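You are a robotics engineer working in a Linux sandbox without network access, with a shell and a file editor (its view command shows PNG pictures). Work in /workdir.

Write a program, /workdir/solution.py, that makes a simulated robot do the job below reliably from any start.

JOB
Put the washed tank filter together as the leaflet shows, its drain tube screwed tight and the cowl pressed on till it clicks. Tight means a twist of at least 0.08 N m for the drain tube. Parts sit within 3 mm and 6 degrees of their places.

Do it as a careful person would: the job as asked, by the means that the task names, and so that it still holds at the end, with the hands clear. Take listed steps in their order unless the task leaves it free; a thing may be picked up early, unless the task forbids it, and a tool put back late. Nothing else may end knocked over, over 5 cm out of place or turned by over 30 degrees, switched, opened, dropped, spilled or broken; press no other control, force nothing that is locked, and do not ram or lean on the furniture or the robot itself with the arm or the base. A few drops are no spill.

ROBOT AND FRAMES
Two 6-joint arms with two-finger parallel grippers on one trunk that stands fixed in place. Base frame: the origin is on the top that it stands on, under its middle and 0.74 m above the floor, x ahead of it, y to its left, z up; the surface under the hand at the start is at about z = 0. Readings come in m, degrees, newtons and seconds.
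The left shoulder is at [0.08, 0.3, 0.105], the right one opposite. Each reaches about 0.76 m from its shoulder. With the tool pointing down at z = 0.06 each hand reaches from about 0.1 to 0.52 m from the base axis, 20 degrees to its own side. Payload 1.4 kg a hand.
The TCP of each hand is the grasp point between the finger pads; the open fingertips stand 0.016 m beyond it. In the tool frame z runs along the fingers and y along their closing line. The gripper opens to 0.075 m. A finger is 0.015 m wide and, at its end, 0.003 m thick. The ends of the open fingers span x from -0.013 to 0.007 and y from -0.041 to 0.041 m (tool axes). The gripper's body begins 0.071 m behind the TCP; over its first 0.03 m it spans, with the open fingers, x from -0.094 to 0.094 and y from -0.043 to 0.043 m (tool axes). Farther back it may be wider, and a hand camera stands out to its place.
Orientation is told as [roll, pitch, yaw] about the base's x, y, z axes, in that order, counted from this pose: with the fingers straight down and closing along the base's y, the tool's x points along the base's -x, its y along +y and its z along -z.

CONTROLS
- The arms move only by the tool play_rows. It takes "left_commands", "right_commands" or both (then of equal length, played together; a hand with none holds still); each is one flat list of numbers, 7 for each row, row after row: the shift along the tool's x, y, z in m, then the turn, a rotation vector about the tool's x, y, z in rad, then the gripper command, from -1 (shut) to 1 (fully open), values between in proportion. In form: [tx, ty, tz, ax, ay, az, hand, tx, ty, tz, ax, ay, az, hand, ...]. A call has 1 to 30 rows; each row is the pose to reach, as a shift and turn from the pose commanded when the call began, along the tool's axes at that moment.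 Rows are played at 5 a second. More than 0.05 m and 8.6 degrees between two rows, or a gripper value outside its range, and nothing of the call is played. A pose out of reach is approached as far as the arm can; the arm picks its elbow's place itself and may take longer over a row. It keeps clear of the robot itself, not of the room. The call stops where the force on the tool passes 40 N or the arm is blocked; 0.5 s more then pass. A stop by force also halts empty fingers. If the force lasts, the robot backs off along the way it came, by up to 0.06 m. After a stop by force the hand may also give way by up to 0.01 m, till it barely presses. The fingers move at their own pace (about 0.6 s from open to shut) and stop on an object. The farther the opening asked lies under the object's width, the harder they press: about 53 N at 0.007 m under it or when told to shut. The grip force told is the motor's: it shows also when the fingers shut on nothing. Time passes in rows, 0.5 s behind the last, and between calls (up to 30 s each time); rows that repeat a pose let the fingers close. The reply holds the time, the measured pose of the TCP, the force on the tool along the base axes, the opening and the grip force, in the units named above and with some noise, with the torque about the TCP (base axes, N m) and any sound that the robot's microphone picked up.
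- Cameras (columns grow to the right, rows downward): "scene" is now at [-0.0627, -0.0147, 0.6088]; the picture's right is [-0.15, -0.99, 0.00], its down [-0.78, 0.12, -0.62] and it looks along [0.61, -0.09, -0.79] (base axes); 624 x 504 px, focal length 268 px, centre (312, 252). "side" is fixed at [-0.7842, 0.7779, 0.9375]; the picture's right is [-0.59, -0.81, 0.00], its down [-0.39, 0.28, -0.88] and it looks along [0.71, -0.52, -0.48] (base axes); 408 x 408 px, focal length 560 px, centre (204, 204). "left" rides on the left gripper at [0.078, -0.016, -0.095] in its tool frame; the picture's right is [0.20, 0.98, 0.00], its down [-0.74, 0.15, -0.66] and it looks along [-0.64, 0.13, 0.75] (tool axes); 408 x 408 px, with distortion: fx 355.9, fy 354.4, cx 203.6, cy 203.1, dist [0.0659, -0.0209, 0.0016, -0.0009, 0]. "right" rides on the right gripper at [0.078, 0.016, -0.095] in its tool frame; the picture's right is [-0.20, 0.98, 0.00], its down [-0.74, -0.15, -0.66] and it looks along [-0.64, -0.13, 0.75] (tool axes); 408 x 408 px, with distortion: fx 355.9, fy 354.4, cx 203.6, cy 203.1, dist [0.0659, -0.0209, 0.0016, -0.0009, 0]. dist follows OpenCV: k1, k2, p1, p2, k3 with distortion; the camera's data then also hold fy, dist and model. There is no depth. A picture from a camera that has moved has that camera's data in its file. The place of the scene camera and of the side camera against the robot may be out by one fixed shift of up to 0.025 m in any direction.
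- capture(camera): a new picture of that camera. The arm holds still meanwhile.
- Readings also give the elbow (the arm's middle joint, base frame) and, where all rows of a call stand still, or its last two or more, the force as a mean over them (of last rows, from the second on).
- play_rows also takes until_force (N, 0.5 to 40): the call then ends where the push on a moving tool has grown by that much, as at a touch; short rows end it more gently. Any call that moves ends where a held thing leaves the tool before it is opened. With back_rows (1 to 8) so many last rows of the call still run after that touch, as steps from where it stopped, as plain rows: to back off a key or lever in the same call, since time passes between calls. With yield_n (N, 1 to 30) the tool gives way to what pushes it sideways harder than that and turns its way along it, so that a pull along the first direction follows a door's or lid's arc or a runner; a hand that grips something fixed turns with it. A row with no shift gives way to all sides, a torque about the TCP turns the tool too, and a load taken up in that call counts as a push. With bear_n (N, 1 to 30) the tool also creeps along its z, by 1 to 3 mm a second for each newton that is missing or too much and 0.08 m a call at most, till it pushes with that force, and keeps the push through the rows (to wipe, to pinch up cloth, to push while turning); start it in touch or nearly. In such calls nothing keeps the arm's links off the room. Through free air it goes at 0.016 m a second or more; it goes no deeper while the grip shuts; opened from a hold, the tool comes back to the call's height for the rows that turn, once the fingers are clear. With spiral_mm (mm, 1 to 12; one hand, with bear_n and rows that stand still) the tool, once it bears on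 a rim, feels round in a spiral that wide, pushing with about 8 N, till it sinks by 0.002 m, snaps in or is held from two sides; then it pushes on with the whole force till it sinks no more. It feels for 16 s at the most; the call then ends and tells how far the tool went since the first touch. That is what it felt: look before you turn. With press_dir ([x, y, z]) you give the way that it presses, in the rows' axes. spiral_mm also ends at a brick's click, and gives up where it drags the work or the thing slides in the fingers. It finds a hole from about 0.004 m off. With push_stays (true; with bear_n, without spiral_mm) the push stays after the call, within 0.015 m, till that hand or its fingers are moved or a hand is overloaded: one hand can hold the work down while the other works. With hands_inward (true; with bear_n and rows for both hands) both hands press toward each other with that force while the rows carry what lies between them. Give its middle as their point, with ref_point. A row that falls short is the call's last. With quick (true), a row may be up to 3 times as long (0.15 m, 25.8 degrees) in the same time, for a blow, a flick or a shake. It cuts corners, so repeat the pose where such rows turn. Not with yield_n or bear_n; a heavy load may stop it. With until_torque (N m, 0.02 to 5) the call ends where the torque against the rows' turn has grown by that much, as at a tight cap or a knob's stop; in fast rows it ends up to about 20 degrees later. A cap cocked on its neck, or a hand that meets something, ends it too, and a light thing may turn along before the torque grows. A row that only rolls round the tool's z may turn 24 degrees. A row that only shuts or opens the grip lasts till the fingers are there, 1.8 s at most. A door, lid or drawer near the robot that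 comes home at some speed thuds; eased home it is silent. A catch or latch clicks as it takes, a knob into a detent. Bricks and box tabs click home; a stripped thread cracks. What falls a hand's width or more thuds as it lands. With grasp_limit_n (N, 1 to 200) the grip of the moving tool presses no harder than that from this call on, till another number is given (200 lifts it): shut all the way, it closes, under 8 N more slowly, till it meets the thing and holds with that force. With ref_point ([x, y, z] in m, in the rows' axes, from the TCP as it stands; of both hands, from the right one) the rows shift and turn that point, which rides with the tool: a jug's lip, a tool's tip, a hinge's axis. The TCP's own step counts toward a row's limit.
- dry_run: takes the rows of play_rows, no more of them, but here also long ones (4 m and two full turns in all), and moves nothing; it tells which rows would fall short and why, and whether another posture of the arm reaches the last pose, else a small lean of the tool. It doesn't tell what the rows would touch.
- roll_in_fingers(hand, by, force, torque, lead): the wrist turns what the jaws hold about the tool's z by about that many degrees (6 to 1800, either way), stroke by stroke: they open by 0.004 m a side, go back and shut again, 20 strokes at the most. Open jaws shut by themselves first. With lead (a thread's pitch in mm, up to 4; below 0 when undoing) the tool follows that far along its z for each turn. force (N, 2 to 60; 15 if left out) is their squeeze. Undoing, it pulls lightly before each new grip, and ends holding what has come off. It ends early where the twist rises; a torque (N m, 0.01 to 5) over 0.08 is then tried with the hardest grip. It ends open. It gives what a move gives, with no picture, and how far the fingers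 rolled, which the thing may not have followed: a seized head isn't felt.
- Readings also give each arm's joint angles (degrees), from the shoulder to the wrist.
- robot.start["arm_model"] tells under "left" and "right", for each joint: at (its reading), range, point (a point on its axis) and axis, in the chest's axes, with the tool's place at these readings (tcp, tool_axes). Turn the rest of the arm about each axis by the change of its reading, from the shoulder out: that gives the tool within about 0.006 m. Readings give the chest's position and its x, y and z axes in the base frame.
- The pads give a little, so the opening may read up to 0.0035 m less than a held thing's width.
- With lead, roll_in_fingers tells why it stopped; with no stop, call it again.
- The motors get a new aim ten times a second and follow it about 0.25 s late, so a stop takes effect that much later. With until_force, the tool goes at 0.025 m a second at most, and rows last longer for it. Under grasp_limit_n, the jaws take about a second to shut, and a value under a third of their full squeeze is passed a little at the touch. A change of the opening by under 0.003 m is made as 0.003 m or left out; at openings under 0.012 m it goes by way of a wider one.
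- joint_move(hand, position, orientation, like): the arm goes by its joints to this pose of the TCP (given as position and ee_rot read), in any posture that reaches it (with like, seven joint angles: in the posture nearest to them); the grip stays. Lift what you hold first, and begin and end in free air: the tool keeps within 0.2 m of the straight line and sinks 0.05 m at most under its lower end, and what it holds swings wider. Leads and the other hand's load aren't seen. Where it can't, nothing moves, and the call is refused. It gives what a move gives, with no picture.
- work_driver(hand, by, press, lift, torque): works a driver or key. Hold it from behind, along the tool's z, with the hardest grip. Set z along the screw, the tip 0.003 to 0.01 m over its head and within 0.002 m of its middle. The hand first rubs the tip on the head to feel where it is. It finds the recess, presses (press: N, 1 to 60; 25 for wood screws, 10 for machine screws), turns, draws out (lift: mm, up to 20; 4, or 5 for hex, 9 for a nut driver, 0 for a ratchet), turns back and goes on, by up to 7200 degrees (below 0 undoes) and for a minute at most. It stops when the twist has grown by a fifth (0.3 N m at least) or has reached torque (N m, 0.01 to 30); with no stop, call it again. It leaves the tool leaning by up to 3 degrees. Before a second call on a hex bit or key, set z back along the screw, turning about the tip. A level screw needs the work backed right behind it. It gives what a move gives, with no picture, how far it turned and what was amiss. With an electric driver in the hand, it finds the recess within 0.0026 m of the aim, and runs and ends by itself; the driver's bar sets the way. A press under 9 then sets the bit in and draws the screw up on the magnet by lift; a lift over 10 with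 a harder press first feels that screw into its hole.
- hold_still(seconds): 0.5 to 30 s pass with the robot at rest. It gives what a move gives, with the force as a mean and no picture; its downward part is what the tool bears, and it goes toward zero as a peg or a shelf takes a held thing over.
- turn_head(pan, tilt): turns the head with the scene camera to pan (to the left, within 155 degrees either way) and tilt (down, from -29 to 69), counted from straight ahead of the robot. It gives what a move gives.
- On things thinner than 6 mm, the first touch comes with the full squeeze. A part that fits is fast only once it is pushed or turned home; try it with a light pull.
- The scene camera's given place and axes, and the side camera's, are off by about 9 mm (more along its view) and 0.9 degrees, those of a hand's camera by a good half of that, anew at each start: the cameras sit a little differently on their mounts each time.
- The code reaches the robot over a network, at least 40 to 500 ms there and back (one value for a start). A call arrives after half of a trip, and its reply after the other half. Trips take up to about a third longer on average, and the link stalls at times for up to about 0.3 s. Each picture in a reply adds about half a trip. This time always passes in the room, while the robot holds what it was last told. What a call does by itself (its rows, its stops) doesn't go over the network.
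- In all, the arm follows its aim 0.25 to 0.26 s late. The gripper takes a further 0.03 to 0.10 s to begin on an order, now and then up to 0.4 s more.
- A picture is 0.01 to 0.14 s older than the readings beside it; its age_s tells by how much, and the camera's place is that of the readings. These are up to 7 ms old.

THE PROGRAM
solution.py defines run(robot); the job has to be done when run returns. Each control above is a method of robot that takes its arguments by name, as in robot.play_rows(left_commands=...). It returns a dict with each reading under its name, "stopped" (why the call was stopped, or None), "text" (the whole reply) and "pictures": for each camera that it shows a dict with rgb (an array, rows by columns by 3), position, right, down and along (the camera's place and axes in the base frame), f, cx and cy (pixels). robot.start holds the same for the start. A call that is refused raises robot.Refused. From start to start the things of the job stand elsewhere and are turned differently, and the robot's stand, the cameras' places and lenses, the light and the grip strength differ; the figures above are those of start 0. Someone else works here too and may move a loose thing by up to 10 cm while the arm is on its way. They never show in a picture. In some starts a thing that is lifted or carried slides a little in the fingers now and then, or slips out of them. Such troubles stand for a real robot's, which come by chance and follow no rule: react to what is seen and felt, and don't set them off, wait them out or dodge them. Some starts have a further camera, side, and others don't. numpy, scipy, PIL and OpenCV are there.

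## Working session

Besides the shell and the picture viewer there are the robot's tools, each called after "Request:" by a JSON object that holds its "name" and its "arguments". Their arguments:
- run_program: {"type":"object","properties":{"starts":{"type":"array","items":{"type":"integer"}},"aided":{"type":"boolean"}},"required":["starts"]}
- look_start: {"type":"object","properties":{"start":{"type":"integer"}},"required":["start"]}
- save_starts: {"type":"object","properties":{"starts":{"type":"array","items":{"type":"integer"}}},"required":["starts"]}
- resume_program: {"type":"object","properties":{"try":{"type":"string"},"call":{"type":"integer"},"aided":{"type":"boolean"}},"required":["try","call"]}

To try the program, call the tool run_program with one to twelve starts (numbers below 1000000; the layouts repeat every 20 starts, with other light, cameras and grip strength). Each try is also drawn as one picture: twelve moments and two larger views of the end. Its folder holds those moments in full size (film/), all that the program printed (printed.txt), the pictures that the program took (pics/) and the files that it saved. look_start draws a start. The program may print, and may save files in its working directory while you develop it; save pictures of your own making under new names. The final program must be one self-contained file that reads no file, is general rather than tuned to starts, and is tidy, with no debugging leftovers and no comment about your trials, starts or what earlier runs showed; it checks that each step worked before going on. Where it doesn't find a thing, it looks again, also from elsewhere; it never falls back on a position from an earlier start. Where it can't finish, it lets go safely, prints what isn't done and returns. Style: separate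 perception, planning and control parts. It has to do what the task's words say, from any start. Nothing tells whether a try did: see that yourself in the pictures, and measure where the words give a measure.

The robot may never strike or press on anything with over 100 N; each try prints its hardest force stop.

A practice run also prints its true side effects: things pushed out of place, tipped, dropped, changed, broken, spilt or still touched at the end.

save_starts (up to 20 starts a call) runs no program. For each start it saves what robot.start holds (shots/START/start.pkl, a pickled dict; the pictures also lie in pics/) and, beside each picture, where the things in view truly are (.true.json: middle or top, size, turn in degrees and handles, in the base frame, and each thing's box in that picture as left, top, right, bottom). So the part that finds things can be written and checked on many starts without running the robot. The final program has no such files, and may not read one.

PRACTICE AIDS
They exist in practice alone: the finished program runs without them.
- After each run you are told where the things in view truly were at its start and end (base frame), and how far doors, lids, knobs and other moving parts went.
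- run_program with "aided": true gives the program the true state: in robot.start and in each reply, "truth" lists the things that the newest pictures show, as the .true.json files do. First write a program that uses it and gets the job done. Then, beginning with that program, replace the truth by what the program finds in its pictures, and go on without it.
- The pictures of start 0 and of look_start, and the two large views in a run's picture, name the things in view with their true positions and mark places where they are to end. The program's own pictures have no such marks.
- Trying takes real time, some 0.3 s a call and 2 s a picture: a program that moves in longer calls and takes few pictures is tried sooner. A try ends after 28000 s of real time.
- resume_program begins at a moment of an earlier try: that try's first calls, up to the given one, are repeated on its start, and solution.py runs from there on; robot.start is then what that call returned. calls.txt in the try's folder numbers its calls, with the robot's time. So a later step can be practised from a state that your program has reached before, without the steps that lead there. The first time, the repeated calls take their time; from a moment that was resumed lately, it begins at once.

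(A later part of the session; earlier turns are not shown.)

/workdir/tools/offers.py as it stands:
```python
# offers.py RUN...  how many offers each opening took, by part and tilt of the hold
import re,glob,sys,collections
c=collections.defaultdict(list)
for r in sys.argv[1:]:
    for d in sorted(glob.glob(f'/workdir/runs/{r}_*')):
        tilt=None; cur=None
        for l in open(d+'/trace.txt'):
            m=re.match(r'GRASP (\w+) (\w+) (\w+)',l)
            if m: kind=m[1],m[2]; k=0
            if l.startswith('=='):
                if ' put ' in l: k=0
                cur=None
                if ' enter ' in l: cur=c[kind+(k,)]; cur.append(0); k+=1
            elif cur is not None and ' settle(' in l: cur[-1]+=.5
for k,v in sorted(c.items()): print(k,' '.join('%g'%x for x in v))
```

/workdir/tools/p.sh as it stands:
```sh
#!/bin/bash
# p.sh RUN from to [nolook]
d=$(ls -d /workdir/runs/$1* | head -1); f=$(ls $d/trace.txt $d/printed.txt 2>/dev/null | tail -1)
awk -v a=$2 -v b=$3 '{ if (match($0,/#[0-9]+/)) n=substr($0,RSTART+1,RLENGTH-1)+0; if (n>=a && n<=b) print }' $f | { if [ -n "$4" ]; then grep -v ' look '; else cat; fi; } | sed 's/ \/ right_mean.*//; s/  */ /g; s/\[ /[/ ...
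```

```bash
cd /workdir && python3 tools/offers.py 038; W=220 tools/p.sh 038_start138 0 16;  W=220 tools/p.sh 038_start159 0 16
```

```text
('basket', 'upright', 0) 1 1 1 1 1 1 1 1 1 1 1
('cowl', 'upright', 0) 1 1 1 1 1 1 1 1 2 1 1
('mesh', 'upright', 0) 1 1 1 1 1 1 1 2 1 1 1
('seal', 'upright', 0) 1 1 1 1 1 1 1 1 1 1 1
('tube', 'lying', 0) 1 1 1 1 1 1 1 2 1
('tube', 'lying', 1) 6 2 1 1 1 3 1 1 1
('tube', 'upright', 0) 1 1 1
('tube', 'upright', 1) 1 1 1
 #2 left travel(1) at [256.1 341.47 189.82] miss [0.37 -0.02 -0.18 0.02 -0.11 -0.1] F [0.3, -0.8, -0.3] Tz 0.03 gap 75.0 0.1
 #3 right travel(1) at [257.1 -343.06 191.22] miss [1.38 -1.38 1.22 -0.16 0.12 -0.28] F [-1.6, 1.9, -3.2] Tz -0.04 gap 75.0 0.0
 #4 look scene corr None: 
 #4 find board up in scene span 0.40 -> q0.74 [313.05 -72.64 -0.] axis [0. -0.01] (2.1s)
 #4 find sump up in scene span 0.40 -> q0.64 [309.72 137.68 0.] axis [-0. -0.] (1.4s)
 #4 find seal up in scene span 0.13 -> q0.92 [259.22 -24.45 8.21] axis [-0.09 -0.01] (0.2s)
 #4 find basket up in scene span 0.13 -> q0.80 [260.61 -126.54 8.2] axis [-0.05 0.04] (0.2s)
 #4 find cowl up in scene span 0.13 -> q0.82 [311.54 -67.67 8.2] axis [0.02 0.01] (0.1s)
 #4 find mesh up in scene span 0.13 -> q0.46 [233.37 -3.85 8.2] axis [0. -0.05] (0.2s)
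 #4 find tube up in scene span 0.01 -> q0.00 (0.0s)
 #4 find tube ly in scene span 0.13 -> q0.81 [375.41 -61.41 18.13] axis [-0.66 0.75 0.07] (2.3s)
== #4 fit seal (26s)
 #5 find mesh up in scene span 0.13 -> q0.00 (0.2s)
 #5 look scene corr None: basket q0.78 n137 s0 | sump q0.64 n269 s0 | board q0.77 n132 s0 | seal q0.91 n48 s0 | mesh q0.30 n120 s0 | tube q0.75 n95 s0 | cowl q0.81 n52 s0
Setback: no hand can take the seal where it is and bring it to its place
== #5 recover (109s)
 #6 find mesh up in scene span 0.13 -> q0.00 (0.1s)
 #6 look scene corr None: basket q0.79 n137 s0 | sump q0.65 n269 s0 | board q0.77 n132 s0 | seal q0.92 n48 s0 | mesh q0.30 n120 s0 | tube q0.76 n95 s0 | cowl q0.81 n52 s0
== #6 locate seal (116s)
 #7 right travel(1) at [247.38 -114.72 150.27] miss [-3.26 -0.26 -1.68 0. -0.02 0.03] F [-1.3, -1.8, -0.2] Tz -0.02 gap 75.0 0.1
 #8 find mesh up in right span 0.13 -> q0.68 [379.86 -130.39 8.22] axis [0.33 -0.12] (0.2s)
 #8 look right corr [4.12 7.34 4.39]: basket q0.90 n193 s7 | board q0.82 n157 s2 | seal q0.69 n92 s1 | tube q0.75 n95 s2 | cowl q0.86 n80 s0 | mesh q0.11 n138 s3 | sump q0.64 n38 s2 | mesh* q0.68 n135 s0
 #9 right travel(1) at [266.84 57.05 139.15] miss [-0.48 0.89 1.77 0.1 -0.1 0.34] F [-1.6, -3.9, -2.0] Tz 0.01 gap 75.0 0.0
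 #10 look right corr [0.44 4.14 -2.63]: sump q0.65 n425 s1 | tube q0.64 n47 s3
 #11 right travel(1) at [232.2 -72.26 121.8] miss [-0.52 0.76 0.12 0.18 -0.22 0.03] F [3.8, 2.6, 1.5] Tz 0.06 gap 75.0 0.0
 #12 look right corr [-0.3 -0.49 -0.29]: seal q0.68 n163 s1 | sump q0.60 n289 s1 | basket q0.87 n102 s1 | board q0.89 n81 s1 | tube q0.69 n108 s0 | cowl q0.82 n86 s0
 #12 find seal up,ly,le,st,pe in right span 0.04 -> q0.69 [278.91 -27.01 8.2] axis [-0. -0.12] (0.7s)
 #13 right travel(1) at [277.62 -43.46 94.52] miss [0.35 -0.41 0.22 -0.12 0.05 -0.12] F [-1.9, -1.4, -0.8] Tz -0.05 gap 75.0 0.0
 #14 look right corr [-0.61 0.97 -0.05]: seal q0.72 n204 s0 | sump q0.68 n285 s1 | board q0.91 n106 s1 | cowl q0.79 n119 s2 | tube q0.78 n117 s2
== #14 fit seal (135s)
 #15 look scene corr None: basket q0.77 n137 s0 | sump q0.64 n261 s0 | board q0.97 n48 s0 | seal q0.94 n29 s0 | mesh q0.49 n15 s0
GRASP seal upright left cost 2.4 tilt 5 h 5 q [-51. 26. 94. 59. -5. -68.] home 1.4s
 #16 right travel(1) at [257.59 -341.02 189.33] miss [1.86 0.66 -0.67 -0.11 0. 0.1] F [-1.1, 0.2, -1.1] Tz 0.01 gap 75.0 0.0
 #2 left travel(1) at [257.5 342.77 189.91] miss [1.77 1.09 -0.09 0.29 -0.05 0.23] F [1.4, 1.1, 2.7] Tz 0.04 gap 75.1 0.0
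 #3 right travel(1) at [256.6 -341.57 191.22] miss [0.87 -0.09 1.22 -0.09 0. -0.34] F [-1.1, 1.0, -2.2] Tz -0.05 gap 75.1 0.0
 #4 look scene corr None: 
 #4 find board up in scene span 0.40 -> q0.76 [357.49 -88.21 0.] axis [-0.01 0.] (2.1s)
 #4 find sump up in scene span 0.40 -> q0.69 [350.05 131.43 0.] axis [-0.01 -0.] (1.6s)
 #4 find seal up in scene span 0.13 -> q0.93 [303.29 -38.88 8.21] axis [-0.08 0.02] (0.2s)
 #4 find basket up in scene span 0.13 -> q0.84 [303.84 -140.55 8.21] axis [-0.08 0.1] (0.2s)
 #4 find cowl up in scene span 0.13 -> q0.78 [355.74 -83.05 8.2] axis [0. -0.01] (0.2s)
 #4 find mesh up in scene span 0.13 -> q0.52 [284.25 -17.77 8.21] axis [0.04 0.05] (0.2s)
 #4 find tube up in scene span 0.01 -> q0.00 (0.1s)
 #4 find tube ly in scene span 0.13 -> q0.68 [344.96 47.13 17.99] axis [0.34 -0.94 0.05] (2.3s)
== #4 fit seal (23s)
 #5 find mesh up in scene span 0.13 -> q0.00 (0.2s)
 #5 look scene corr None: basket q0.84 n143 s0 | sump q0.70 n279 s0 | board q0.79 n144 s0 | seal q0.91 n40 s0 | mesh q0.34 n122 s0 | tube q0.68 n89 s0 | cowl q0.77 n55 s0
Setback: no hand can take the seal where it is and bring it to its place
== #5 recover (110s)
 #6 find mesh up in scene span 0.13 -> q0.00 (0.2s)
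 #6 look scene corr None: basket q0.84 n143 s0 | sump q0.71 n279 s0 | board q0.80 n144 s0 | seal q0.91 n40 s0 | mesh q0.35 n122 s0 | tube q0.68 n89 s0 | cowl q0.77 n55 s0
== #6 locate seal (118s)
 #7 right travel(1) at [287.78 -122.53 150.95] miss [-2.6 -0.7 -0.99 0.2 0.21 0.14] F [1.7, 0.6, 1.4] Tz -0.09 gap 75.1 0.1
 #8 find mesh up in right span 0.13 -> q0.63 [392.47 -150. 8.17] axis [0.27 0.03] (0.2s)
 #8 look right corr [10.87 -11.82 0.98]: basket q0.89 n114 s3 | board q0.72 n149 s2 | seal q0.63 n77 s1 | tube q0.64 n102 s4 | cowl q0.73 n86 s1 | mesh q0.14 n68 s0 | mesh* q0.63 n138 s0
 #9 right travel(1) at [273.68 50.73 135.19] miss [-3.39 1.72 -2.17 -0.14 0.11 0.48] F [-3.3, -7.4, -4.5] Tz 0.07 gap 75.1 0.1
 #10 look right corr [-9.9 1.86 -1.49]: sump q0.60 n405 s4 | tube q0.60 n48 s1
 #11 right travel(1) at [271.7 -81.78 124.44] miss [0.72 0.76 2.77 0.16 -0.29 -0.22] F [3.5, 3.4, 2.0] Tz -0.05 gap 75.1 0.0
 #12 look right corr [-1.37 -1.08 -0.29]: seal q0.60 n164 s1 | sump q0.58 n245 s1 | board q0.90 n102 s1 | basket q0.81 n74 s2 | tube q0.61 n131 s1 | cowl q0.69 n97 s1 | mesh q0.52 n31 s1
 #12 find seal up,ly,le,st,pe in right span 0.04 -> q0.61 [284.3 -43.38 8.21] axis [-0.21 -0.13] (0.7s)
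 #13 right travel(1) at [283.31 -59.71 94.75] miss [1.34 -0.37 0.44 0.27 -0.21 -0.09] F [1.5, 1.6, 1.7] Tz -0.02 gap 75.1 0.0
 #14 look right corr [-1.95 -2.43 0.79]: seal q0.59 n189 s1 | sump q0.61 n289 s0 | board q0.86 n128 s1 | tube q0.63 n132 s2 | cowl q0.69 n109 s1
== #14 fit seal (136s)
 #15 look scene corr None: basket q0.80 n143 s0 | sump q0.68 n278 s0 | board q0.97 n54 s0 | seal q0.95 n49 s0 | mesh q0.19 n24 s0
GRASP seal upright left cost 1.9 tilt 5 h 5 q [-53. 35. 79. 61. -2. -22.] home 1.6s
 #16 right travel(1) at [257.63 -341.47 188.76] miss [1.9 0.01 -1.24 -0.08 -0.12 0.2] F [-0.8, 0.9, -0.5] Tz 0.0 gap 75.1 0.1
```

```bash
cd /workdir && sed -n 1,420p src/3_perception.py
```

```text
# ======================================================================================
# Perception: fitting a model to a picture
# ======================================================================================

def ramp(values, low, high):
    return np.clip((values - low) / (high - low), 0, 1)


def sample(image, pixels):
    """Interpolated image values at an array of pixels with two leading axes; zero outside."""
    return cv2.remap(image, np.ascontiguousarray(pixels, np.float32), None, cv2.INTER_LINEAR)


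class Picture:
    """One camera picture with its lens, its colour classes and the directions of its edges."""

    def __init__(self, camera, data):
        self.camera = camera
        axes = Rotation.from_matrix(np.column_stack([data["right"], data["down"], data["along"]]))
        self.told = pose(data["position"], axes.as_matrix())
        self.focal = np.array([data["f"], data.get("fy", data["f"])])
        self.centre = np.array([data["cx"], data["cy"]])
        self.lens = list(data.get("dist", [0] * 5))
        self.rgb = cv2.GaussianBlur(self._balanced(np.asarray(data["rgb"], np.float32)), (0, 0), 0.6)
        self.size = np.array(self.rgb.shape[1::-1])
        self.tints = self._tints()
        self.grain = self._grain()
        self.robot_parts = []

    @staticmethod
    def _balanced(rgb):
        """The picture scaled so that the pale table and paper come out neutral, at 1."""
        pixels = rgb[::4, ::4].reshape(-1, 3)
        pale = pixels[pixels.min(1) >= np.percentile(pixels.min(1), 85)]
        white = np.median(pale, 0)
        return rgb / np.clip(white, max(0.75 * white.max(), 110), None)

    def _tints(self):
        red, green, blue = np.moveaxis(self.rgb, -1, 0)
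        light = self.rgb.max(-1)
        scale = light + 0.08
        chroma = light - self.rgb.min(-1)
        cool = (blue - red) / scale
        dusky = ramp(cool, -0.18, 0.02) * ramp(light, 0.9, 0.7)
        return {RED: ramp((red - green) / (light + 0.02), 0.25, 0.45) * ramp((green - blue) / scale, 0.25, 0.15),
                YELLOW: ramp((np.minimum(red, green) - blue) / scale, 0.18, 0.36),
                BLUE: ramp(cool, 0.3, 0.55),
                BLACK: ramp(light, 0.5, 0.3) * ramp(chroma, 0.22, 0.12),
                GREY: ramp(chroma / scale, 0.55, 0.35) * np.maximum(dusky, ramp(cool, 0.03, 0.08)),
                STEEL: ramp(cool, -0.4, -0.2)}

    def _grain(self):
        """Per pixel the cosine and sine of twice the edge's normal, shrunk where the edge is weak."""
        shade = np.sqrt(self.rgb + 0.02)
        dx, dy = (cv2.Scharr(shade, cv2.CV_32F, *order) / 32 for order in ((1, 0), (0, 1)))
        xx, yy, xy = (dx * dx).sum(-1), (dy * dy).sum(-1), (dx * dy).sum(-1)
        return np.dstack([xx - yy, 2 * xy]) / (xx + yy + 0.012 ** 2)[..., None]

    def changes_since(self, earlier):
        """A mask of where the picture differs from an earlier one of the same view."""
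        contrast = cv2.GaussianBlur(np.abs(self.rgb - earlier.rgb).max(-1), (0, 0), 1.5)
        return self.free() * cv2.dilate((contrast > 0.08).astype(np.float32), np.ones((3, 3)))

    def project(self, points):
        """Pixels of points in the camera's frame; those behind it land far outside."""
        depth = np.maximum(points[..., 2], 1 * MM)
        x, y = points[..., 0] / depth, points[..., 1] / depth
        k1, k2, p1, p2, k3 = self.lens
        square = np.minimum(x * x + y * y, 1.5)
        gain = 1 + square * (k1 + square * (k2 + square * k3))
        bent = [x * gain + p2 * square + np.clip(2 * x * (p1 * y + p2 * x), -0.1, 0.1),
                y * gain + p1 * square + np.clip(2 * y * (p1 * y + p2 * x), -0.1, 0.1)]
        return np.stack(bent, -1) * self.focal + self.centre

    def draw(self, outline, frames):
        """Pixels of an outline at one or many poses, and its outward normals there."""
        pixels = self.project(apply(frames, outline.points))
        along = unit(self.project(apply(frames, outline.points + 0.1 * MM * outline.along)) - pixels)
        normals = along[..., ::-1] * [1, -1]
        outward = self.project(apply(frames, outline.points + 0.1 * MM * outline.outward)) - pixels
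        return pixels, np.where((normals * outward).sum(-1, keepdims=True) < 0, -normals, normals)

    def cover(self, image, points, grow):
        """Blanks the convex hull of points (camera frame) in an image, grown by some pixels."""
        points = points[points[:, 2] > 10 * MM]
        if len(points) > 2:
            hull = cv2.convexHull(np.clip(self.project(points), -5000, 5000).round().astype(np.int32))
            cv2.fillConvexPoly(image, hull, 0)
            cv2.polylines(image, [hull], True, 0, 2 * grow)

    def free(self, depth=np.inf):
        """A mask that leaves out those of the robot's parts that begin nearer than a depth."""
        mask = np.ones(self.rgb.shape[:2], np.float32)
        for points, grow in self.robot_parts:
            if points[:, 2].min() < depth:
                self.cover(mask, points, grow)
        return mask

    def tint_at(self, outline, pixels, blur=0):
        """For pixels of shape (many, points, 2): how much each has the colour of its outline point."""
        values = np.zeros(pixels.shape[:2], np.float32)
        for tint in set(outline.tint) - {PLAIN}:
            image = cv2.GaussianBlur(self.tints[tint], (0, 0), blur) if blur else self.tints[tint]
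            values[:, outline.tint == tint] = sample(image, pixels[:, outline.tint == tint])
        return values

    def agreement(self, pixels, normals, blur=0):
        """How well the picture's edges run across the normals, from -1 to 1."""
        grain = sample(cv2.GaussianBlur(self.grain, (0, 0), blur) if blur else self.grain, pixels)
        x, y = normals[..., 0], normals[..., 1]
        return grain[..., 0] * (x * x - y * y) + grain[..., 1] * 2 * x * y

    def rate(self, outline, frames, blur, free):
        """A rough score for many poses of an outline, forgiving of errors of about blur pixels."""
        pixels, normals = self.draw(outline, frames)
        probe = normals * (1 + blur)
        inside, outside = (self.tint_at(outline, pixels + side * probe, blur / 2) for side in (-1, 1))
        colour = outline.rim * (inside - 0.7 * outside)
        return (((1 + blur / 2) * self.agreement(pixels, normals, blur) + colour) * sample(free, pixels)).mean(1)

    def edges(self, outline, pixels, normals, reach):
        """The likeliest edge within reach of each pixel: its offset along the normal, and a weight."""
        offsets = np.arange(-reach - 1, reach + 1.1, 0.5)
        line = pixels + offsets[:, None, None] * normals
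        beside = normals[:, ::-1] * [1.2, -1.2]
        colours = sum(sample(self.rgb, line + side * beside) for side in (-1, 0, 1)) / 3
        strength = np.linalg.norm(colours[2:] - colours[:-2], axis=-1)
        tints = np.pad(self.tint_at(outline, line), ((2, 2), (0, 0)), "edge")
        fall = np.clip(tints[:-6] - tints[6:], 0, 1) * outline.rim
        before, middle, after = strength[:-2], strength[1:-1], strength[2:]
        offsets = offsets[2:-2, None]
        merit = ((middle >= before) & (middle > after) & (middle > 0.02)) * np.sqrt(middle) * (0.3 + fall[1:-1])
        merit = merit * np.exp(-0.5 * (offsets / (0.6 * reach)) ** 2)
        best = merit.argmax(0), np.arange(len(pixels))
        exact = offsets + 0.25 * (before - after) / np.minimum(before - 2 * middle + after, -1e-9)
        weight = (merit[best] > 0) * np.minimum(middle[best] / 0.08, 1)
        return np.where(weight > 0, exact[best], 0), weight * np.where(fall[1:-1][best] > 0.3, 1, min(1, 3 / reach) ** 2)


Sighting = namedtuple("Sighting", "frame root pull quality count surprise")


class Matcher:
    """Fits one thing to one picture; all frames are in the camera's frame, others may hide the thing."""

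    FEWEST_POINTS = 14
    DRAWS = np.random.default_rng(0).standard_normal((2000, 6)) * 1.4

    def __init__(self, picture, thing, others, free):
        self.picture, self.thing, self.others, self.free = picture, thing, others, free
        self.pixels_apart = 4 if picture.camera in HANDS else 2

    def outline(self, frame, others=()):
        eye = inverse(frame)[:3, 3]
        outline = self.thing.outline(eye, self.pixels_apart * np.linalg.norm(eye) / self.picture.focal[0])
        for other, place in others:
            inside = inverse(place)
            points = apply(inside @ frame, outline.points + 0.1 * MM * outline.outward)
            outline = outline.take(~other.hides(inside[:3, 3], points))
        return outline

    def in_view(self, outline, frame):
        pixels = self.picture.project(apply(frame, outline.points))
        framed = ((pixels > 4) & (pixels < self.picture.size - 5)).all(1)
        return outline.take(framed & (sample(self.free, pixels[None])[0] > 0.99) if framed.any() else framed)

    def slopes(self, outline, frame, normals):
        """How far each outline point moves along its normal (pixels) as the frame is nudged."""
        points = apply(frame, outline.points)
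        moved = self.picture.project(points + 1e-6 * np.eye(3)[:, None]) - self.picture.project(points)
        push = (moved * normals).sum(-1).T / 1e-6
        return np.c_[push, np.cross(points - frame[:3, 3], push)]

    def refine(self, frame, expected, cov, reach):
        """Pulls the outline onto the nearest edges. The seventh unknown is how much silhouettes bloom."""
        prior = np.pad(np.linalg.inv(cov), (0, 1))
        prior[6, 6] = 0.3 ** -2
        reaches = [r for r in (24, 16, 10, 7, 4.5) if r <= reach] + [3, 2.5, 2, 2]
        for count, reach in enumerate(reaches):
            if count % 3 == 0:
                outline = self.in_view(self.outline(frame, self.others), frame)
                if len(outline.points) < self.FEWEST_POINTS:
                    return None
            pixels, normals = self.picture.draw(outline, frame)
            offsets, weights = self.picture.edges(outline, pixels, normals, reach)
            slopes = np.c_[self.slopes(outline, frame, normals), outline.rim]
            weights = weights / (reach / 4) ** 2 / max(2, len(offsets) / 60)
            drawn_back = prior @ np.r_[difference(expected, frame), 0]
            step = np.zeros(7)
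            for width in (reach / 2, reach / 3, reach / 4):
                weighted = slopes.T * weights / (1 + ((offsets - slopes @ step) / width) ** 2) ** 2
                step = np.linalg.solve(weighted @ slopes + prior, weighted @ offsets + drawn_back)
            fitted, frame = frame, nudged(frame, step[:6])
        root, pull = self._evidence(weighted @ slopes + np.diag([0] * 6 + [prior[6, 6]]), weighted @ offsets)
        change = difference(frame, expected)
        return Sighting(frame, root, pull - root @ difference(frame, fitted), self.quality(outline, frame),
                        len(offsets), change @ prior[:6, :6] @ change)

    @staticmethod
    def _evidence(information, gradient):
        """The fit as six unit-noise equations root @ change = pull, none surer than the models are true."""
        share = information[:6, 6] / information[6, 6]
        gradient = gradient[:6] - share * gradient[6]
        information = information[:6, :6] - np.outer(share, information[6, :6])
        floor = np.r_[0.12 * MM, 0.12 * MM, 0.3 * MM, np.full(3, 0.15 * DEG)]
        values, vectors = np.linalg.eigh(information * np.outer(floor, floor))
        values = np.maximum(values, 1e-9)
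        root = (vectors * np.sqrt(values / (1 + values))).T / floor
        return root, vectors.T @ (gradient * floor) / np.sqrt(values * (1 + values))

    def quality(self, outline, frame):
        """Near 1 where the picture has an edge right on all the outline and the right colour inside it."""
        pixels, normals = self.picture.draw(outline, frame[None])
        offsets, weights = self.picture.edges(outline, pixels[0], normals[0], 2)
        hits = np.maximum(self.picture.agreement(pixels, normals)[0], 0) * (weights > 0) / (1 + (offsets / 1.0) ** 4)
        tinted = outline.rim & (outline.tint != PLAIN)
        wrong = 1 - self.picture.tint_at(outline, pixels - 2 * normals)[0, tinted]
        neighbours = (np.linalg.norm(pixels - pixels[0, :, None], axis=-1) < 0.4 * self.pixels_apart).sum(1) - 1
        edged = np.average(hits, weights=(0.5 + outline.rim) / np.maximum(neighbours, 1))
        return edged * ramp(wrong.sum() / (outline.rim.sum() + 10), 0.9, 0.4)

    def track(self, expected, cov):
        """The best fit near an expected pose, or None where too little of the thing is in view."""
        cov = cov + spread(0.1, 0.05)
        outline = self.outline(expected, self.others)
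        shown = self.in_view(outline, expected)
        if len(shown.points) < self.FEWEST_POINTS:
            return None
        slopes = self.slopes(shown, expected, self.picture.draw(shown, expected)[1])
        doubt = np.sqrt(((slopes @ cov) * slopes).sum(1).mean())
        if len(shown.points) < min(10 * doubt, 50):
            return None
        starts, reach = [expected], 3
        if doubt > 1:
            blur = np.clip(doubt / 6, 1, 4)
            draws = self.DRAWS[:int(100 * min(doubt, 20))]
            frames = nudged(expected, draws @ np.linalg.cholesky(cov).T)
            scores = self.picture.rate(outline.thinned(150), frames, blur, self.free)
            starts, reach = self.leaders(frames, scores * (1 - 0.004 * (draws ** 2).sum(1)), 3), min(2 * doubt, 5 * blur)
        return max(filter(None, (self.refine(start, expected, cov, reach) for start in starts)), key=self.merit, default=None)

    def reach(self, frame, spacing):
        """How many pixels a fit may have to go from a pose on a grid of this spacing."""
        return max(4, 2 * spacing * self.picture.focal[0] / frame[2, 3])

    def search(self, frames, spacing, within):
        """The likeliest few of many poses that lie about spacing apart, by the edges within a mask."""
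        pixels = self.picture.project(frames[:, :3, 3])
        frames = frames[((pixels > -20) & (pixels < self.picture.size + 20)).all(1)]
        if not len(frames):
            return []
        eyes = -np.einsum("nji,nj->ni", frames[:, :3, :3], frames[:, :3, 3])
        if isinstance(self.thing, Part):
            spin = about(2, np.arctan2(eyes[:, 1], eyes[:, 0]))
            frames, eyes = frames @ pose(rotation=spin), np.einsum("nji,nj->ni", spin, eyes)
        blur, free = self.reach(np.median(frames, 0), spacing) / 4, self.free * within
        aspects, scores = np.round(unit(eyes) * 4) @ [1, 10, 100], np.zeros(len(frames))
        for aspect in np.unique(aspects):
            alike = np.flatnonzero(aspects == aspect)
            outline = self.outline(frames[alike[len(alike) // 2]])
            for most, share in ((16, 0.1), (90, 1)):
                for batch in np.array_split(alike, len(alike) // 5000 + 1):
                    scores[batch] = self.picture.rate(outline.thinned(most), frames[batch], blur, free)
                alike = alike[np.argsort(-scores[alike])]
                scores[alike[int(share * len(alike)) + 1:]] = -1
                alike = alike[:int(share * len(alike)) + 1]
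        return self.leaders(frames, scores, 5)

    def leaders(self, frames, scores, count):
        """The best scoring poses that differ from each other in the picture."""
        frames, chosen = frames[np.argsort(-scores)[:300]], []
        marks = self.picture.project(apply(frames, [[0, 0, 0], [0, 0, 0.04]]))
        while len(frames) and len(chosen) < count:
            chosen.append(frames[0])
            apart = np.abs(marks - marks[0]).max((1, 2)) > 4
            frames, marks = frames[apart], marks[apart]
        return chosen

    def shows_enough(self, sighting):
        """Whether a fit rests on so much of the outline that it isn't just some edge."""
        return sighting.count > 0.5 * len(self.outline(sighting.frame, self.others).points)

    @staticmethod
    def merit(sighting):
        return sighting.quality * sighting.count ** 0.25 * (1 - 0.004 * sighting.surprise)


# ======================================================================================
# Perception: one estimate of the arms' errors, the cameras' mounts and the things' places
# ======================================================================================

class Filter:
    """An iterated Kalman filter over named blocks. A frame_of maps rows of states to frames."""

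    def __init__(self):
        self.mean, self.cov, self.blocks = np.zeros(0), np.zeros((0, 0)), {}

    def put(self, name, mean, cov):
        if name not in self.blocks:
            self.blocks[name] = slice(len(self.mean), len(self.mean) + len(mean))
            self.mean, self.cov = np.pad(self.mean, (0, len(mean))), np.pad(self.cov, (0, len(mean)))
        block = self.blocks[name]
        self.cov[block, :] = self.cov[:, block] = 0
        self.mean[block], self.cov[block, block] = mean, cov

    def get(self, name, states=None):
        return (self.mean if states is None else states)[..., self.blocks[name]]

    def loosen(self, name, cov):
        self.cov[self.blocks[name], self.blocks[name]] += cov

    def rewrite(self, name, mean, slope):
        """Replaces a block by a function of the state with this value and slope."""
        change = np.eye(len(self.mean))
        change[self.blocks[name]] = slope
        self.mean[self.blocks[name]], self.cov = mean, change @ self.cov @ change.T

    def fade(self, name, keep, sigma):
        block = self.blocks[name]
        self.rewrite(name, keep * self.mean[block], keep[:, None] * np.eye(len(self.mean))[block])
        self.loosen(name, np.diag((1 - keep ** 2) * sigma ** 2))

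    def linearise(self, frame_of, mean=None):
        size = len(self.mean)
        frames = frame_of((self.mean if mean is None else mean) + 1e-6 * np.eye(size + 1, size, -1))
        return frames[0], difference(frames[1:], frames[0]).T / 1e-6

    def predict(self, frame_of):
        frame, slope = self.linearise(frame_of)
        return frame, slope @ self.cov @ slope.T

    def absorb(self, frame_of, sighting):
        mean = self.mean
        for _ in range(3):
            frame, slope = self.linearise(frame_of, mean)
            slope = sighting.root @ slope
            gain = np.linalg.solve(slope @ self.cov @ slope.T + np.eye(6), slope @ self.cov).T
            miss = sighting.pull - sighting.root @ difference(frame, sighting.frame)
            mean = self.mean + gain @ (miss + slope @ (mean - self.mean))
        rest = np.eye(len(mean)) - gain @ slope
        self.mean, self.cov = mean, rest @ self.cov @ rest.T + gain @ gain.T


def read_pose(reply, hand):
    rotation = Rotation.from_euler("xyz", reply[hand + "_ee_rot"], degrees=True).as_matrix()
    return pose(reply[hand + "_position"], rotation @ FINGERS_DOWN)


class World:
    """Where the hands, the cameras and the things truly are, as far as readings and pictures tell.

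    Each known thing has a carrier that it moves with: a hand, the sump, or None for the table.
    """

    PLAY = np.array([0.12, 0.1, 0.12, 0.15, 0.15, 0.15]) * DEG
    SAG = np.array([2.7, 3, 4]) * DEG

    def __init__(self, start):
        self.filter = Filter()
        self.arms = {hand: Kinematics(start, hand) for hand in HANDS}
        self.joints = {hand: self.arms[hand].solve(read_pose(start, hand))[0] for hand in HANDS}
        self.gaps, self.carriers, self.anchors, self.last_seen = {}, {}, {}, {}
        self.filter.put("scene", np.zeros(6), spread(18, 1.0))
        for hand in HANDS:
            self.filter.put((hand, "offset"), np.zeros(6), np.eye(6) * (2.2 * DEG) ** 2)
            self.filter.put((hand, "sag"), self.SAG, np.eye(3) * (3 * DEG) ** 2)
            self.filter.put((hand, "play"), np.zeros(6), np.diag(self.PLAY ** 2))
            self.filter.put((hand, "mount"), np.zeros(6), spread([3, 3, 7], 0.4, CAMERA_MOUNTS[hand][:3, :3]))
        self.read(start)

    def read(self, reply):
        """Takes in the readings; what was known of a joint's play fades as it moves."""
        for hand in HANDS:
            joints = self.arms[hand].solve(read_pose(reply, hand))[0]
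            moved = joints - self.joints[hand]
            self.filter.fade((hand, "play"), np.exp(-np.abs(moved) / (4 * DEG)), self.PLAY)
            self.filter.loosen((hand, "offset"), np.eye(6) * np.linalg.norm(moved) * (0.1 * DEG) ** 2)
            self.joints[hand], self.gaps[hand] = joints, reply[hand + "_finger_gap"]

    def joint_error(self, hand, joints, states=None):
        """True minus read joint angles: fixed offsets, play, and sag for each metre that the hand overhangs a joint."""
        bones = self.arms[hand].skeleton(joints)
        levers = (bones[3, :2] - bones[:3, :2]) @ [np.cos(joints[0]), np.sin(joints[0])] - [0.25, 0.2, 0.02]
        error = self.filter.get((hand, "offset"), states) + self.filter.get((hand, "play"), states)
        error[..., 1:4] += self.filter.get((hand, "sag"), states) * levers
        return error

    def true_joints(self, hand, states=None):
        return self.joints[hand] + self.joint_error(hand, self.joints[hand], states)

    def solve(self, hand, frames):
        """True joint angles for tool poses, and how far (rad) their readings stay from the arm's limits."""
        joints, margin = self.arms[hand].solve(frames)
        readings = joints - self.filter.get((hand, "offset"))
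        return joints, np.where(margin > -1, self.arms[hand].margin(readings), -1.0)

    def tool(self, hand, states=None):
        return self.arms[hand].forward(self.true_joints(hand, states))

    def camera(self, picture, states=None):
        if picture.camera not in HANDS:
            return nudged(picture.told, self.filter.get("scene", states))
        mount = nudged(CAMERA_MOUNTS[picture.camera], self.filter.get((picture.camera, "mount"), states))
        return self.tool(picture.camera, states) @ mount

    def local(self, name, states=None):
        """A thing's frame in that of its carrier."""
        return nudged(self.anchors[name], self.filter.get(name, states))

    def _carrier_frame(self, carrier, states):
        if carrier is None:
            return np.eye(4)
        return self.tool(carrier, states) if carrier in HANDS else self.frame(carrier, states)

    def frame(self, name, states=None):
        return self._carrier_frame(self.carriers[name], states) @ self.local(name, states)

    def middle(self, name):
```

```bash
cd /workdir && sed -n 420,730p src/3_perception.py; diff /tmp/src_before037/3_perception.py src/3_perception.py
```

```text
    def middle(self, name):
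        return apply(self.frame(name), UP * (PARTS[name].height / 2 if name in PARTS else 20 * MM))

    def knows(self, name):
        return name in self.carriers

    def holder(self, name):
        return self.carriers[name] if self.carriers.get(name) in HANDS else None

    def carried(self, carrier):
        return [name for name in self.carriers if self.carriers[name] == carrier]

    def stack(self):
        return ["sump", *self.carried("sump")]

    def topmost(self):
        return max(self.carried("sump"), key=lambda name: self.middle(name)[2], default=None)

    def place(self, name, frame, cov, carrier=None):
        self.anchors[name], self.carriers[name] = inverse(self._carrier_frame(carrier, None)) @ frame, carrier
        self.filter.put(name, np.zeros(6), cov)

    def forget(self, name):
        if self.knows(name):
            self.last_seen[name] = self.middle(name)
            del self.carriers[name]

    def hand_over(self, name, carrier):
        def frame_of(states):
            return inverse(self._carrier_frame(carrier, states)) @ self.frame(name, states)

        self.anchors[name], slope = self.filter.linearise(frame_of)
        self.filter.rewrite(name, np.zeros(6), slope)
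        self.carriers[name] = carrier

    def displace(self, name, shift):
        """Takes a thing to have slid on its carrier by a shift along the base's axes."""
        self.anchors[name] = shifted(self.anchors[name], shift @ self._carrier_frame(self.carriers[name], None)[:3, :3])

    def loosen(self, name, shift, swing):
        """Allows for a thing having moved by some mm and degrees along its carrier's axes, a held one about the pads."""
        lever = np.eye(6)
        if self.holder(name):
            lever[:3, 3:] = np.cross(np.eye(3), self.local(name)[:3, 3] - [0, 0, 10 * MM]).T
        self.filter.loosen(name, lever @ spread(shift, swing) @ lever.T)

    def jolt(self, name, slide, tip=0):
        """Allows for a thing having slid by some mm where it is; in the fingers it may also have tipped by some degrees."""
        if self.holder(name):
            self.loosen(name, [slide, 0.2 + slide / 8, slide], [0.4 + tip / 6, tip, 0.4 + tip / 6])
        elif self.carriers[name] and name != self.topmost():
            self.loosen(name, [1.5, 1.5, 1.2], 1.5)
        else:
            self.filter.loosen(name, resting_doubt(name, self.frame(name), slide, self.carriers[name] and "stacked"))

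    def jolt_under_stack(self):
        """Allows for the sump lying a little beside the parts that are stacked on it."""
        riders = self.carried("sump")
        for rider in riders:
            self.hand_over(rider, None)
        self.loosen("sump", [2, 2, 0], [0, 0, 2])
        for rider in riders:
            self.hand_over(rider, "sump")

    def shake(self, hand, times=1):
        """Allows for the play in an arm's joints having been taken up by a contact."""
        self.filter.loosen((hand, "play"), np.diag((times * self.PLAY) ** 2))

    def support(self, points):
        """The height of the table, the board or the sump's plate under points."""
        heights = np.zeros(points.shape[:-1])
        for name in filter(self.knows, SLABS):
            heights[np.abs(apply(inverse(self.frame(name)), points)[..., :2]).max(-1) < SLABS[name].half] = SLABS[name].top
        return heights


ON_THE_STACK = ("stacked", "perched")


def stances_for(name):
    """The ways in which a thing may have come to rest."""
    if name not in PARTS:
        return ["upright"]
    return ["upright", "lying", "leaning", *ON_THE_STACK] + ["inverted"] * (name not in ("seal", "tube"))


def stance_of(frame):
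    return "upright" if frame[2, 2] > 0.7 else "inverted" if frame[2, 2] < -0.45 else "lying"


def resting_bodies(name, stance):
    """The frames that a part has in a stance, resting with its middle over the origin."""
    part = PARTS[name]
    leaning = np.array([70, 78, 100, 108] if name == "tube" else range(10, 90 if name == "seal" else 170, 22)) * DEG
    leans = {"upright": [0], "inverted": [np.pi], "lying": [np.pi / 2 - part.lying_slope], "leaning": leaning}[stance]
    return np.array([pose([-tipped[0, 2] * part.height / 2, 0, -(part.skin @ tipped[2]).min()], tipped)
                     for tipped in about(1, leans)])


def table_grid(world, middle, span, spacing):
    """Spots in a square of the table, as far as it lies before the leaflet and is not taken up by the robot's feet."""
    axes = [np.arange(at - span, at + span, spacing) for at in middle[:2]]
    spots = np.stack(np.meshgrid(*axes, [0.0]), -1).reshape(-1, 3)
    feet = [np.hypot(*(spots - foot)[:, :2].T) for foot in (HEAD_POST[0], *(arm.base for arm in world.arms.values()))]
    back = max((world.frame(name)[0, 3] + 0.145 for name in SLABS if world.knows(name)), default=np.inf)
    return spots[(np.abs(spots - TABLE_MIDDLE) <= TABLE_SPAN).all(1) & (np.min(feet, 0) > 0.09) & (spots[:, 0] < back)]


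def resting_poses(world, name, stance, spots, spacing):
    """The poses in which a thing may rest on some spots.

    It is 'upright', 'lying' or 'inverted' on the table or 'leaning' on an edge there, or else 'stacked' on the sump's
    axis or 'perched' on the stack's rim.
    """
    if name not in PARTS:
        return pose(spots[:, None], about(2, np.arange(-45, 45, 5) * DEG)).reshape(-1, 4, 4)
    size = max(PARTS[name].height, PARTS[name].radius)
    headings = [0.0] if stance in ("upright", "inverted") else np.arange(0, 2 * np.pi, 2.5 * spacing / size)
    if stance in ON_THE_STACK:
        (low, high, lean), axis = STACK_RESTS[name], world.frame("sump")[:3, 3]
        spots = spots[np.linalg.norm(spots - axis, axis=1) < 25 * MM] + high * MM * UP
        if stance == "stacked" and len(spots):
            return pose(axis + np.outer(np.arange(low, high, 2) * MM, UP))
        bodies = pose(rotation=about(1, np.arange(3, lean, 8) * DEG))
    else:
        spots, bodies = spots + np.outer(world.support(spots), UP), resting_bodies(name, stance)
    return (pose(spots[:, None, None], about(2, headings)[:, None]) @ bodies).reshape(-1, 4, 4)


def resting_doubt(name, frame, sideways, stance=None):
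    """How well a resting thing's pose is known when its place is known to some mm. A perched or leaning one may lean any way."""
    if name not in PARTS:
        return spread([sideways, sideways, 0.2], [0.1, 0.1, 4])
    if stance == "stacked":
        return spread([1.5, 1.5, 3], 1.5)
    if stance in ("perched", "leaning"):
        return spread([sideways, sideways, 5], 8)
    if stance_of(frame) == "lying":
        return spread([sideways, sideways, 3], [2.5, 2.5, 6])
    lean = 1.5 if name == "tube" and frame[2, 3] > 12 * MM else 0.4
    return spread([sideways, sideways, 0.3], [lean, lean, 0.1])


class Eyes:
    """Reads pictures into the world's estimate. A fit's quality tells whether a thing is there."""

    NO_TRACE, GONE, GOOD, FAIR, SURE = 0.15, 0.25, 0.4, 0.5, 0.8
    SLIDES = (0, -12, 12, 24, 36)

    def __init__(self, world):
        self.world = world

    def open(self, camera, data):
        """A picture in which what the robot itself covers is marked."""
        picture, world = Picture(camera, data), self.world
        to_camera = inverse(world.camera(picture))
        for hand in HANDS:
            fingers, body = gripper_blocks(hand, world.gaps[hand])
            for block in (*fingers, *body[:1 if hand == camera else None]):
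                picture.robot_parts.append((apply(to_camera @ world.tool(hand), block), 3))
            middles, radii = arm_balls(world.arms[hand], world.true_joints(hand))
            ring = about(2, np.arange(8) * 45 * DEG)[:, :, 0]
            balls = apply(to_camera, middles)[:, None] + 0.8 * radii[:, None, None] * ring
            for pair in zip(balls, balls[1:]) if hand != camera else ():
                picture.robot_parts.append((np.concatenate(pair), 1))
        return picture

    def calibrate(self, hand, data):
        """Learns from the open fingers' silhouette where the camera sits on its hand."""
        picture, world = Picture(hand, data), self.world
        free = picture.free()
        free[int(0.85 * picture.size[1]):] = 0

        def frame_of(states):
            return inverse(world.camera(picture, states)) @ world.tool(hand, states)

        matcher = Matcher(picture, Thing(Fingers(world.gaps[hand])), [], free)
        self._accept(frame_of, matcher.track(*world.filter.predict(frame_of)))

    def _accept(self, frame_of, sighting):
        good = sighting is not None and sighting.quality > self.GOOD and sighting.surprise < 60
        if good:
            self.world.filter.absorb(frame_of, sighting)
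        return good

    def _matcher(self, picture, name, free, riders=()):
        """A matcher for a thing, taken as one with the parts named as its riders."""
        world, to_camera = self.world, inverse(self.world.camera(picture))
        others = [(THINGS[other], to_camera @ world.frame(other)) for other in world.carriers.keys() - {name, *riders}]
        shapes = [PARTS[rider].shapes[0].moved_to(world.local(rider)[:3, 3]) for rider in riders]
        return Matcher(picture, Thing(*THINGS[name].shapes, *shapes) if riders else THINGS[name], others, free)

    def _tracker(self, picture, name):
        """A matcher for a thing that is about where it is expected, so that the robot doesn't hide it from behind."""
        depths = apply(self._frame_of(picture, name)(None), PARTS[name].skin)[:, 2] if name in PARTS else np.inf
        return self._matcher(picture, name, picture.free(np.max(depths) + 30 * MM))

    def _frame_of(self, picture, name):
        return lambda states: inverse(self.world.camera(picture, states)) @ self.world.frame(name, states)

    def follow(self, picture):
        """Tracks all things and gives their qualities; those that the picture can't judge are left out."""
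        def plainness(name):
            matcher, frame = self._tracker(picture, name), self._frame_of(picture, name)(None)
            shown = matcher.in_view(matcher.outline(frame, matcher.others), frame)
            return len(shown.points) + 3 * np.isin(shown.tint, (RED, YELLOW, BLUE)).sum()

        names = [name for name in self.world.carriers if picture.camera in HANDS or not self.world.holder(name)]
        qualities = {}
        for name in sorted(names, key=plainness, reverse=True):
            seen = {other for other, quality in qualities.items() if quality > self.GOOD and not self.world.holder(other)}
            quality = self._track(picture, name, seen)
            if quality is not None:
                qualities[name] = quality
        return qualities

    def _track(self, picture, name, seen):
        """Fits the thing where expected, and also as if it or the arm had been jolted, given what is seen already."""
        world, frame_of = self.world, self._frame_of(picture, name)
        matcher, held = self._tracker(picture, name), world.holder(name)
        sighting = matcher.track(*world.filter.predict(frame_of))
        quality, calm = sighting.quality if sighting else 0, world.filter.cov.copy()
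        base = "sump" if name in world.stack() else name
        pinned = base == "sump" and seen.intersection(world.stack())
        if quality < self.SURE:
            if name != "sump":
                world.jolt(name, 5, 8)
            if base == "sump" and quality < self.GOOD and not pinned:
                world.jolt("sump", 5)
            elif name == "sump" and quality < self.GOOD:
                world.jolt_under_stack()
            if picture.camera in HANDS and not seen and not held:
                world.shake(picture.camera, 4)
            slid, wider = self._track_wider(matcher, frame_of, self.SLIDES if held and quality < self.FAIR else [0])
            if wider and wider.quality > max(self.GOOD, quality + (0.2 if name == "sump" else 0.1)):
                sighting, quality = wider, wider.quality
                world.displace(name, -slid * MM * UP)
                if wider.surprise > 12 and not (pinned or held):
                    world.jolt(base, 50)
            else:
                world.filter.cov = calm
        if self._accept(frame_of, sighting):
            return sighting.quality
        return min(quality, self.GOOD) if sighting and sighting.count > 50 else None

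    def _track_wider(self, matcher, frame_of, slides):
        """Which of some downward slides (mm) of a thing fits best, and that fit."""
        expected, cov = self.world.filter.predict(frame_of)
        down = -UP @ self.world.camera(matcher.picture)[:3, :3]
        fits = [(slid, matcher.track(shifted(expected, slid * MM * down), cov)) for slid in slides]
        fits = [(slid, fit) for slid, fit in fits if fit and fit.count > 40]
        return max(fits, key=lambda pair: Matcher.merit(pair[1]), default=(0, None))

    def _unexplained(self, picture, name, stance):
        """A mask that leaves out the other things, as far as they might pass for a thing in this stance."""
        world, free = self.world, picture.free()
        blanks = [(other, PARTS[other].skin) for other in world.carried(None) if other in PARTS]
        if world.knows("sump") and name in PARTS and stance not in ON_THE_STACK:
            blanks += [("sump", WALL.skin()), *((other, PARTS[other].skin) for other in world.carried("sump"))]
        if stance in ("lying", "leaning"):
            blanks += [(other, strip) for other in SLABS if world.knows(other) for strip in SLABS[other].borders()]
        for other, points in blanks:
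            if other != name:
                grow = 2 if picture.camera in HANDS else 1
                picture.cover(free, apply(inverse(world.camera(picture)) @ world.frame(other), points), grow)
        return free

    def _spots(self, picture, middle, span, spacing, within):
        """Spots in a square of the table from which a thing might reach into a mask of the picture."""
        spots = table_grid(self.world, middle, span, spacing)
        pixels = picture.project(apply(inverse(self.world.camera(picture)), spots + 20 * MM * UP))
        framed = ((pixels > -picture.size / 4) & (pixels < 1.25 * picture.size)).all(1)
        columns, rows = np.clip(pixels, 0, picture.size - 1).astype(int).T
        return spots[framed & (cv2.dilate(within, np.ones((5, 5)))[rows, columns] > 0)]

    def find(self, picture, name, stances, middle, span, least=GOOD, since=None, ruled_out=()):
        """Searches a square of the table for a thing, whatever was believed of it before. Gives the quality, or 0.

        Given an earlier picture of the same view, only what has changed since then is searched.
        """
        world = self.world
        camera, doubt = world.filter.predict(lambda states: world.camera(picture, states))
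        to_camera, spacing = inverse(camera), 4 * MM if name in PARTS else 6 * MM
        swing, vague = np.kron(np.eye(2), to_camera[:3, :3]), spread(1, 0.3) if world.knows("board") else doubt
        within = picture.changes_since(since) if since else np.ones(picture.size[::-1], np.float32)
        spots = self._spots(picture, middle, span, spacing, within)
        for spot in ruled_out:
            spots = spots[np.hypot(*(spots - spot)[:, :2].T) > 40 * MM]
        fits = []
        for stance in stances:
            matcher = self._matcher(picture, name, self._unexplained(picture, name, stance), world.carried(name))
            for patch in [spots] if stance in ON_THE_STACK else np.array_split(spots, len(spots) // 3000 + 1):
                for start in matcher.search(to_camera @ resting_poses(world, name, stance, patch, spacing), spacing, within):
                    cov = resting_doubt(name, camera @ start, 6, stance) + vague
                    sighting = matcher.refine(start, start, swing @ cov @ swing.T, matcher.reach(start, spacing))
                    if sighting and sighting.quality > least and matcher.shows_enough(sighting):
                        odds = 0.85 if stance in ("perched", "leaning") else 1
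                        fits.append((odds * Matcher.merit(sighting), sighting, camera @ start, stance))
        if not fits:
            return 0
        _, sighting, rest, stance = max(fits, key=lambda fit: fit[0])
        world.place(name, rest, resting_doubt(name, rest, 40, stance), "sump" if stance == "stacked" else None)
        world.filter.absorb(self._frame_of(picture, name), sighting)
        return sighting.quality
30c30
<         self.free = np.ones(self.rgb.shape[:2], np.float32)
---
>         self.robot_parts = []
64c64
<         return self.free * cv2.dilate((contrast > 0.08).astype(np.float32), np.ones((3, 3)))
---
>         return self.free() * cv2.dilate((contrast > 0.08).astype(np.float32), np.ones((3, 3)))
92a93,100
>     def free(self, depth=np.inf):
>         """A mask that leaves out those of the robot's parts that begin nearer than a depth."""
>         mask = np.ones(self.rgb.shape[:2], np.float32)
>         for points, grow in self.robot_parts:
>             if points[:, 2].min() < depth:
>                 self.cover(mask, points, grow)
>         return mask
> 
350c358
<     BACKLASH = 0.2 * DEG
---
>     SAG = np.array([2.7, 3, 4]) * DEG
356d363
<         self.slack = dict.fromkeys(HANDS, 0.0)
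361,362c368
<             self.filter.put((hand, "sag"), np.zeros(3), np.eye(3) * (3 * DEG) ** 2)
<             self.filter.put((hand, "backlash"), [self.BACKLASH], [[(0.1 * DEG) ** 2]])
---
>             self.filter.put((hand, "sag"), self.SAG, np.eye(3) * (3 * DEG) ** 2)
372d377
<             self.slack[hand] = np.clip(self.slack[hand] + moved[0] / self.BACKLASH, -1, 1)
377,378c382,383
<     def joint_error(self, hand, joints, slack, states=None):
<         """True minus read joint angles: fixed offsets, sag under the arm's weight, backlash and play."""
---
>     def joint_error(self, hand, joints, states=None):
>         """True minus read joint angles: fixed offsets, play, and sag for each metre that the hand overhangs a joint."""
383d387
<         error[..., :1] -= self.filter.get((hand, "backlash"), states) * slack
387c391
<         return self.joints[hand] + self.joint_error(hand, self.joints[hand], self.slack[hand], states)
---
>         return self.joints[hand] + self.joint_error(hand, self.joints[hand], states)
430a435,437
>     def topmost(self):
>         return max(self.carried("sump"), key=lambda name: self.middle(name)[2], default=None)
> 
462a470,471
>         elif self.carriers[name] and name != self.topmost():
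>             self.loosen(name, [1.5, 1.5, 1.2], 1.5)
557a567
>     SLIDES = (0, -12, 12, 24, 36)
569c579
<                 picture.cover(picture.free, apply(to_camera @ world.tool(hand), block), 3)
---
>                 picture.robot_parts.append((apply(to_camera @ world.tool(hand), block), 3))
574c584
<                 picture.cover(picture.free, np.concatenate(pair), 1)
---
>                 picture.robot_parts.append((np.concatenate(pair), 1))
580c590,591
<         picture.free[int(0.85 * picture.size[1]):] = 0
---
>         free = picture.free()
>         free[int(0.85 * picture.size[1]):] = 0
585c596
<         matcher = Matcher(picture, Thing(Fingers(world.gaps[hand])), [], picture.free)
---
>         matcher = Matcher(picture, Thing(Fingers(world.gaps[hand])), [], free)
600a612,616
>     def _tracker(self, picture, name):
>         """A matcher for a thing that is about where it is expected, so that the robot doesn't hide it from behind."""
>         depths = apply(self._frame_of(picture, name)(None), PARTS[name].skin)[:, 2] if name in PARTS else np.inf
>         return self._matcher(picture, name, picture.free(np.max(depths) + 30 * MM))
> 
607c623
<             matcher, frame = self._matcher(picture, name, picture.free), self._frame_of(picture, name)(None)
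---
>             matcher, frame = self._tracker(picture, name), self._frame_of(picture, name)(None)
623c639
<         matcher = self._matcher(picture, name, picture.free)
---
>         matcher, held = self._tracker(picture, name), world.holder(name)
628,631c644
<         for slide, tip, enough in ((5, 8, self.SURE), (12, 1, self.FAIR if world.holder(name) else 0)):
<             if quality >= enough:
<                 break
<             kept, world.filter.cov = world.filter.cov, calm.copy()
---
>         if quality < self.SURE:
633c646
<                 world.jolt(name, slide, tip)
---
>                 world.jolt(name, 5, 8)
635c648
<                 world.jolt("sump", slide)
---
>                 world.jolt("sump", 5)
638c651
<             if picture.camera in HANDS and not seen and not world.holder(name):
---
>             if picture.camera in HANDS and not seen and not held:
640,641c653,654
<             wider = matcher.track(*world.filter.predict(frame_of))
<             if wider and wider.count > 40 and wider.quality > max(self.GOOD, quality + (0.2 if name == "sump" else 0.1)):
---
>             slid, wider = self._track_wider(matcher, frame_of, self.SLIDES if held and quality < self.FAIR else [0])
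>             if wider and wider.quality > max(self.GOOD, quality + (0.2 if name == "sump" else 0.1)):
643c656,657
<                 if wider.surprise > 12 and not (pinned or world.holder(name)):
---
>                 world.displace(name, -slid * MM * UP)
>                 if wider.surprise > 12 and not (pinned or held):
646c660
<                 world.filter.cov = kept
---
>                 world.filter.cov = calm
650a665,672
>     def _track_wider(self, matcher, frame_of, slides):
>         """Which of some downward slides (mm) of a thing fits best, and that fit."""
>         expected, cov = self.world.filter.predict(frame_of)
>         down = -UP @ self.world.camera(matcher.picture)[:3, :3]
>         fits = [(slid, matcher.track(shifted(expected, slid * MM * down), cov)) for slid in slides]
>         fits = [(slid, fit) for slid, fit in fits if fit and fit.count > 40]
>         return max(fits, key=lambda pair: Matcher.merit(pair[1]), default=(0, None))
> 
653c675
<         world, free = self.world, picture.free.copy()
---
>         world, free = self.world, picture.free()
682c704
<         within = picture.changes_since(since) if since else np.ones_like(picture.free)
---
>         within = picture.changes_since(since) if since else np.ones(picture.size[::-1], np.float32)
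```

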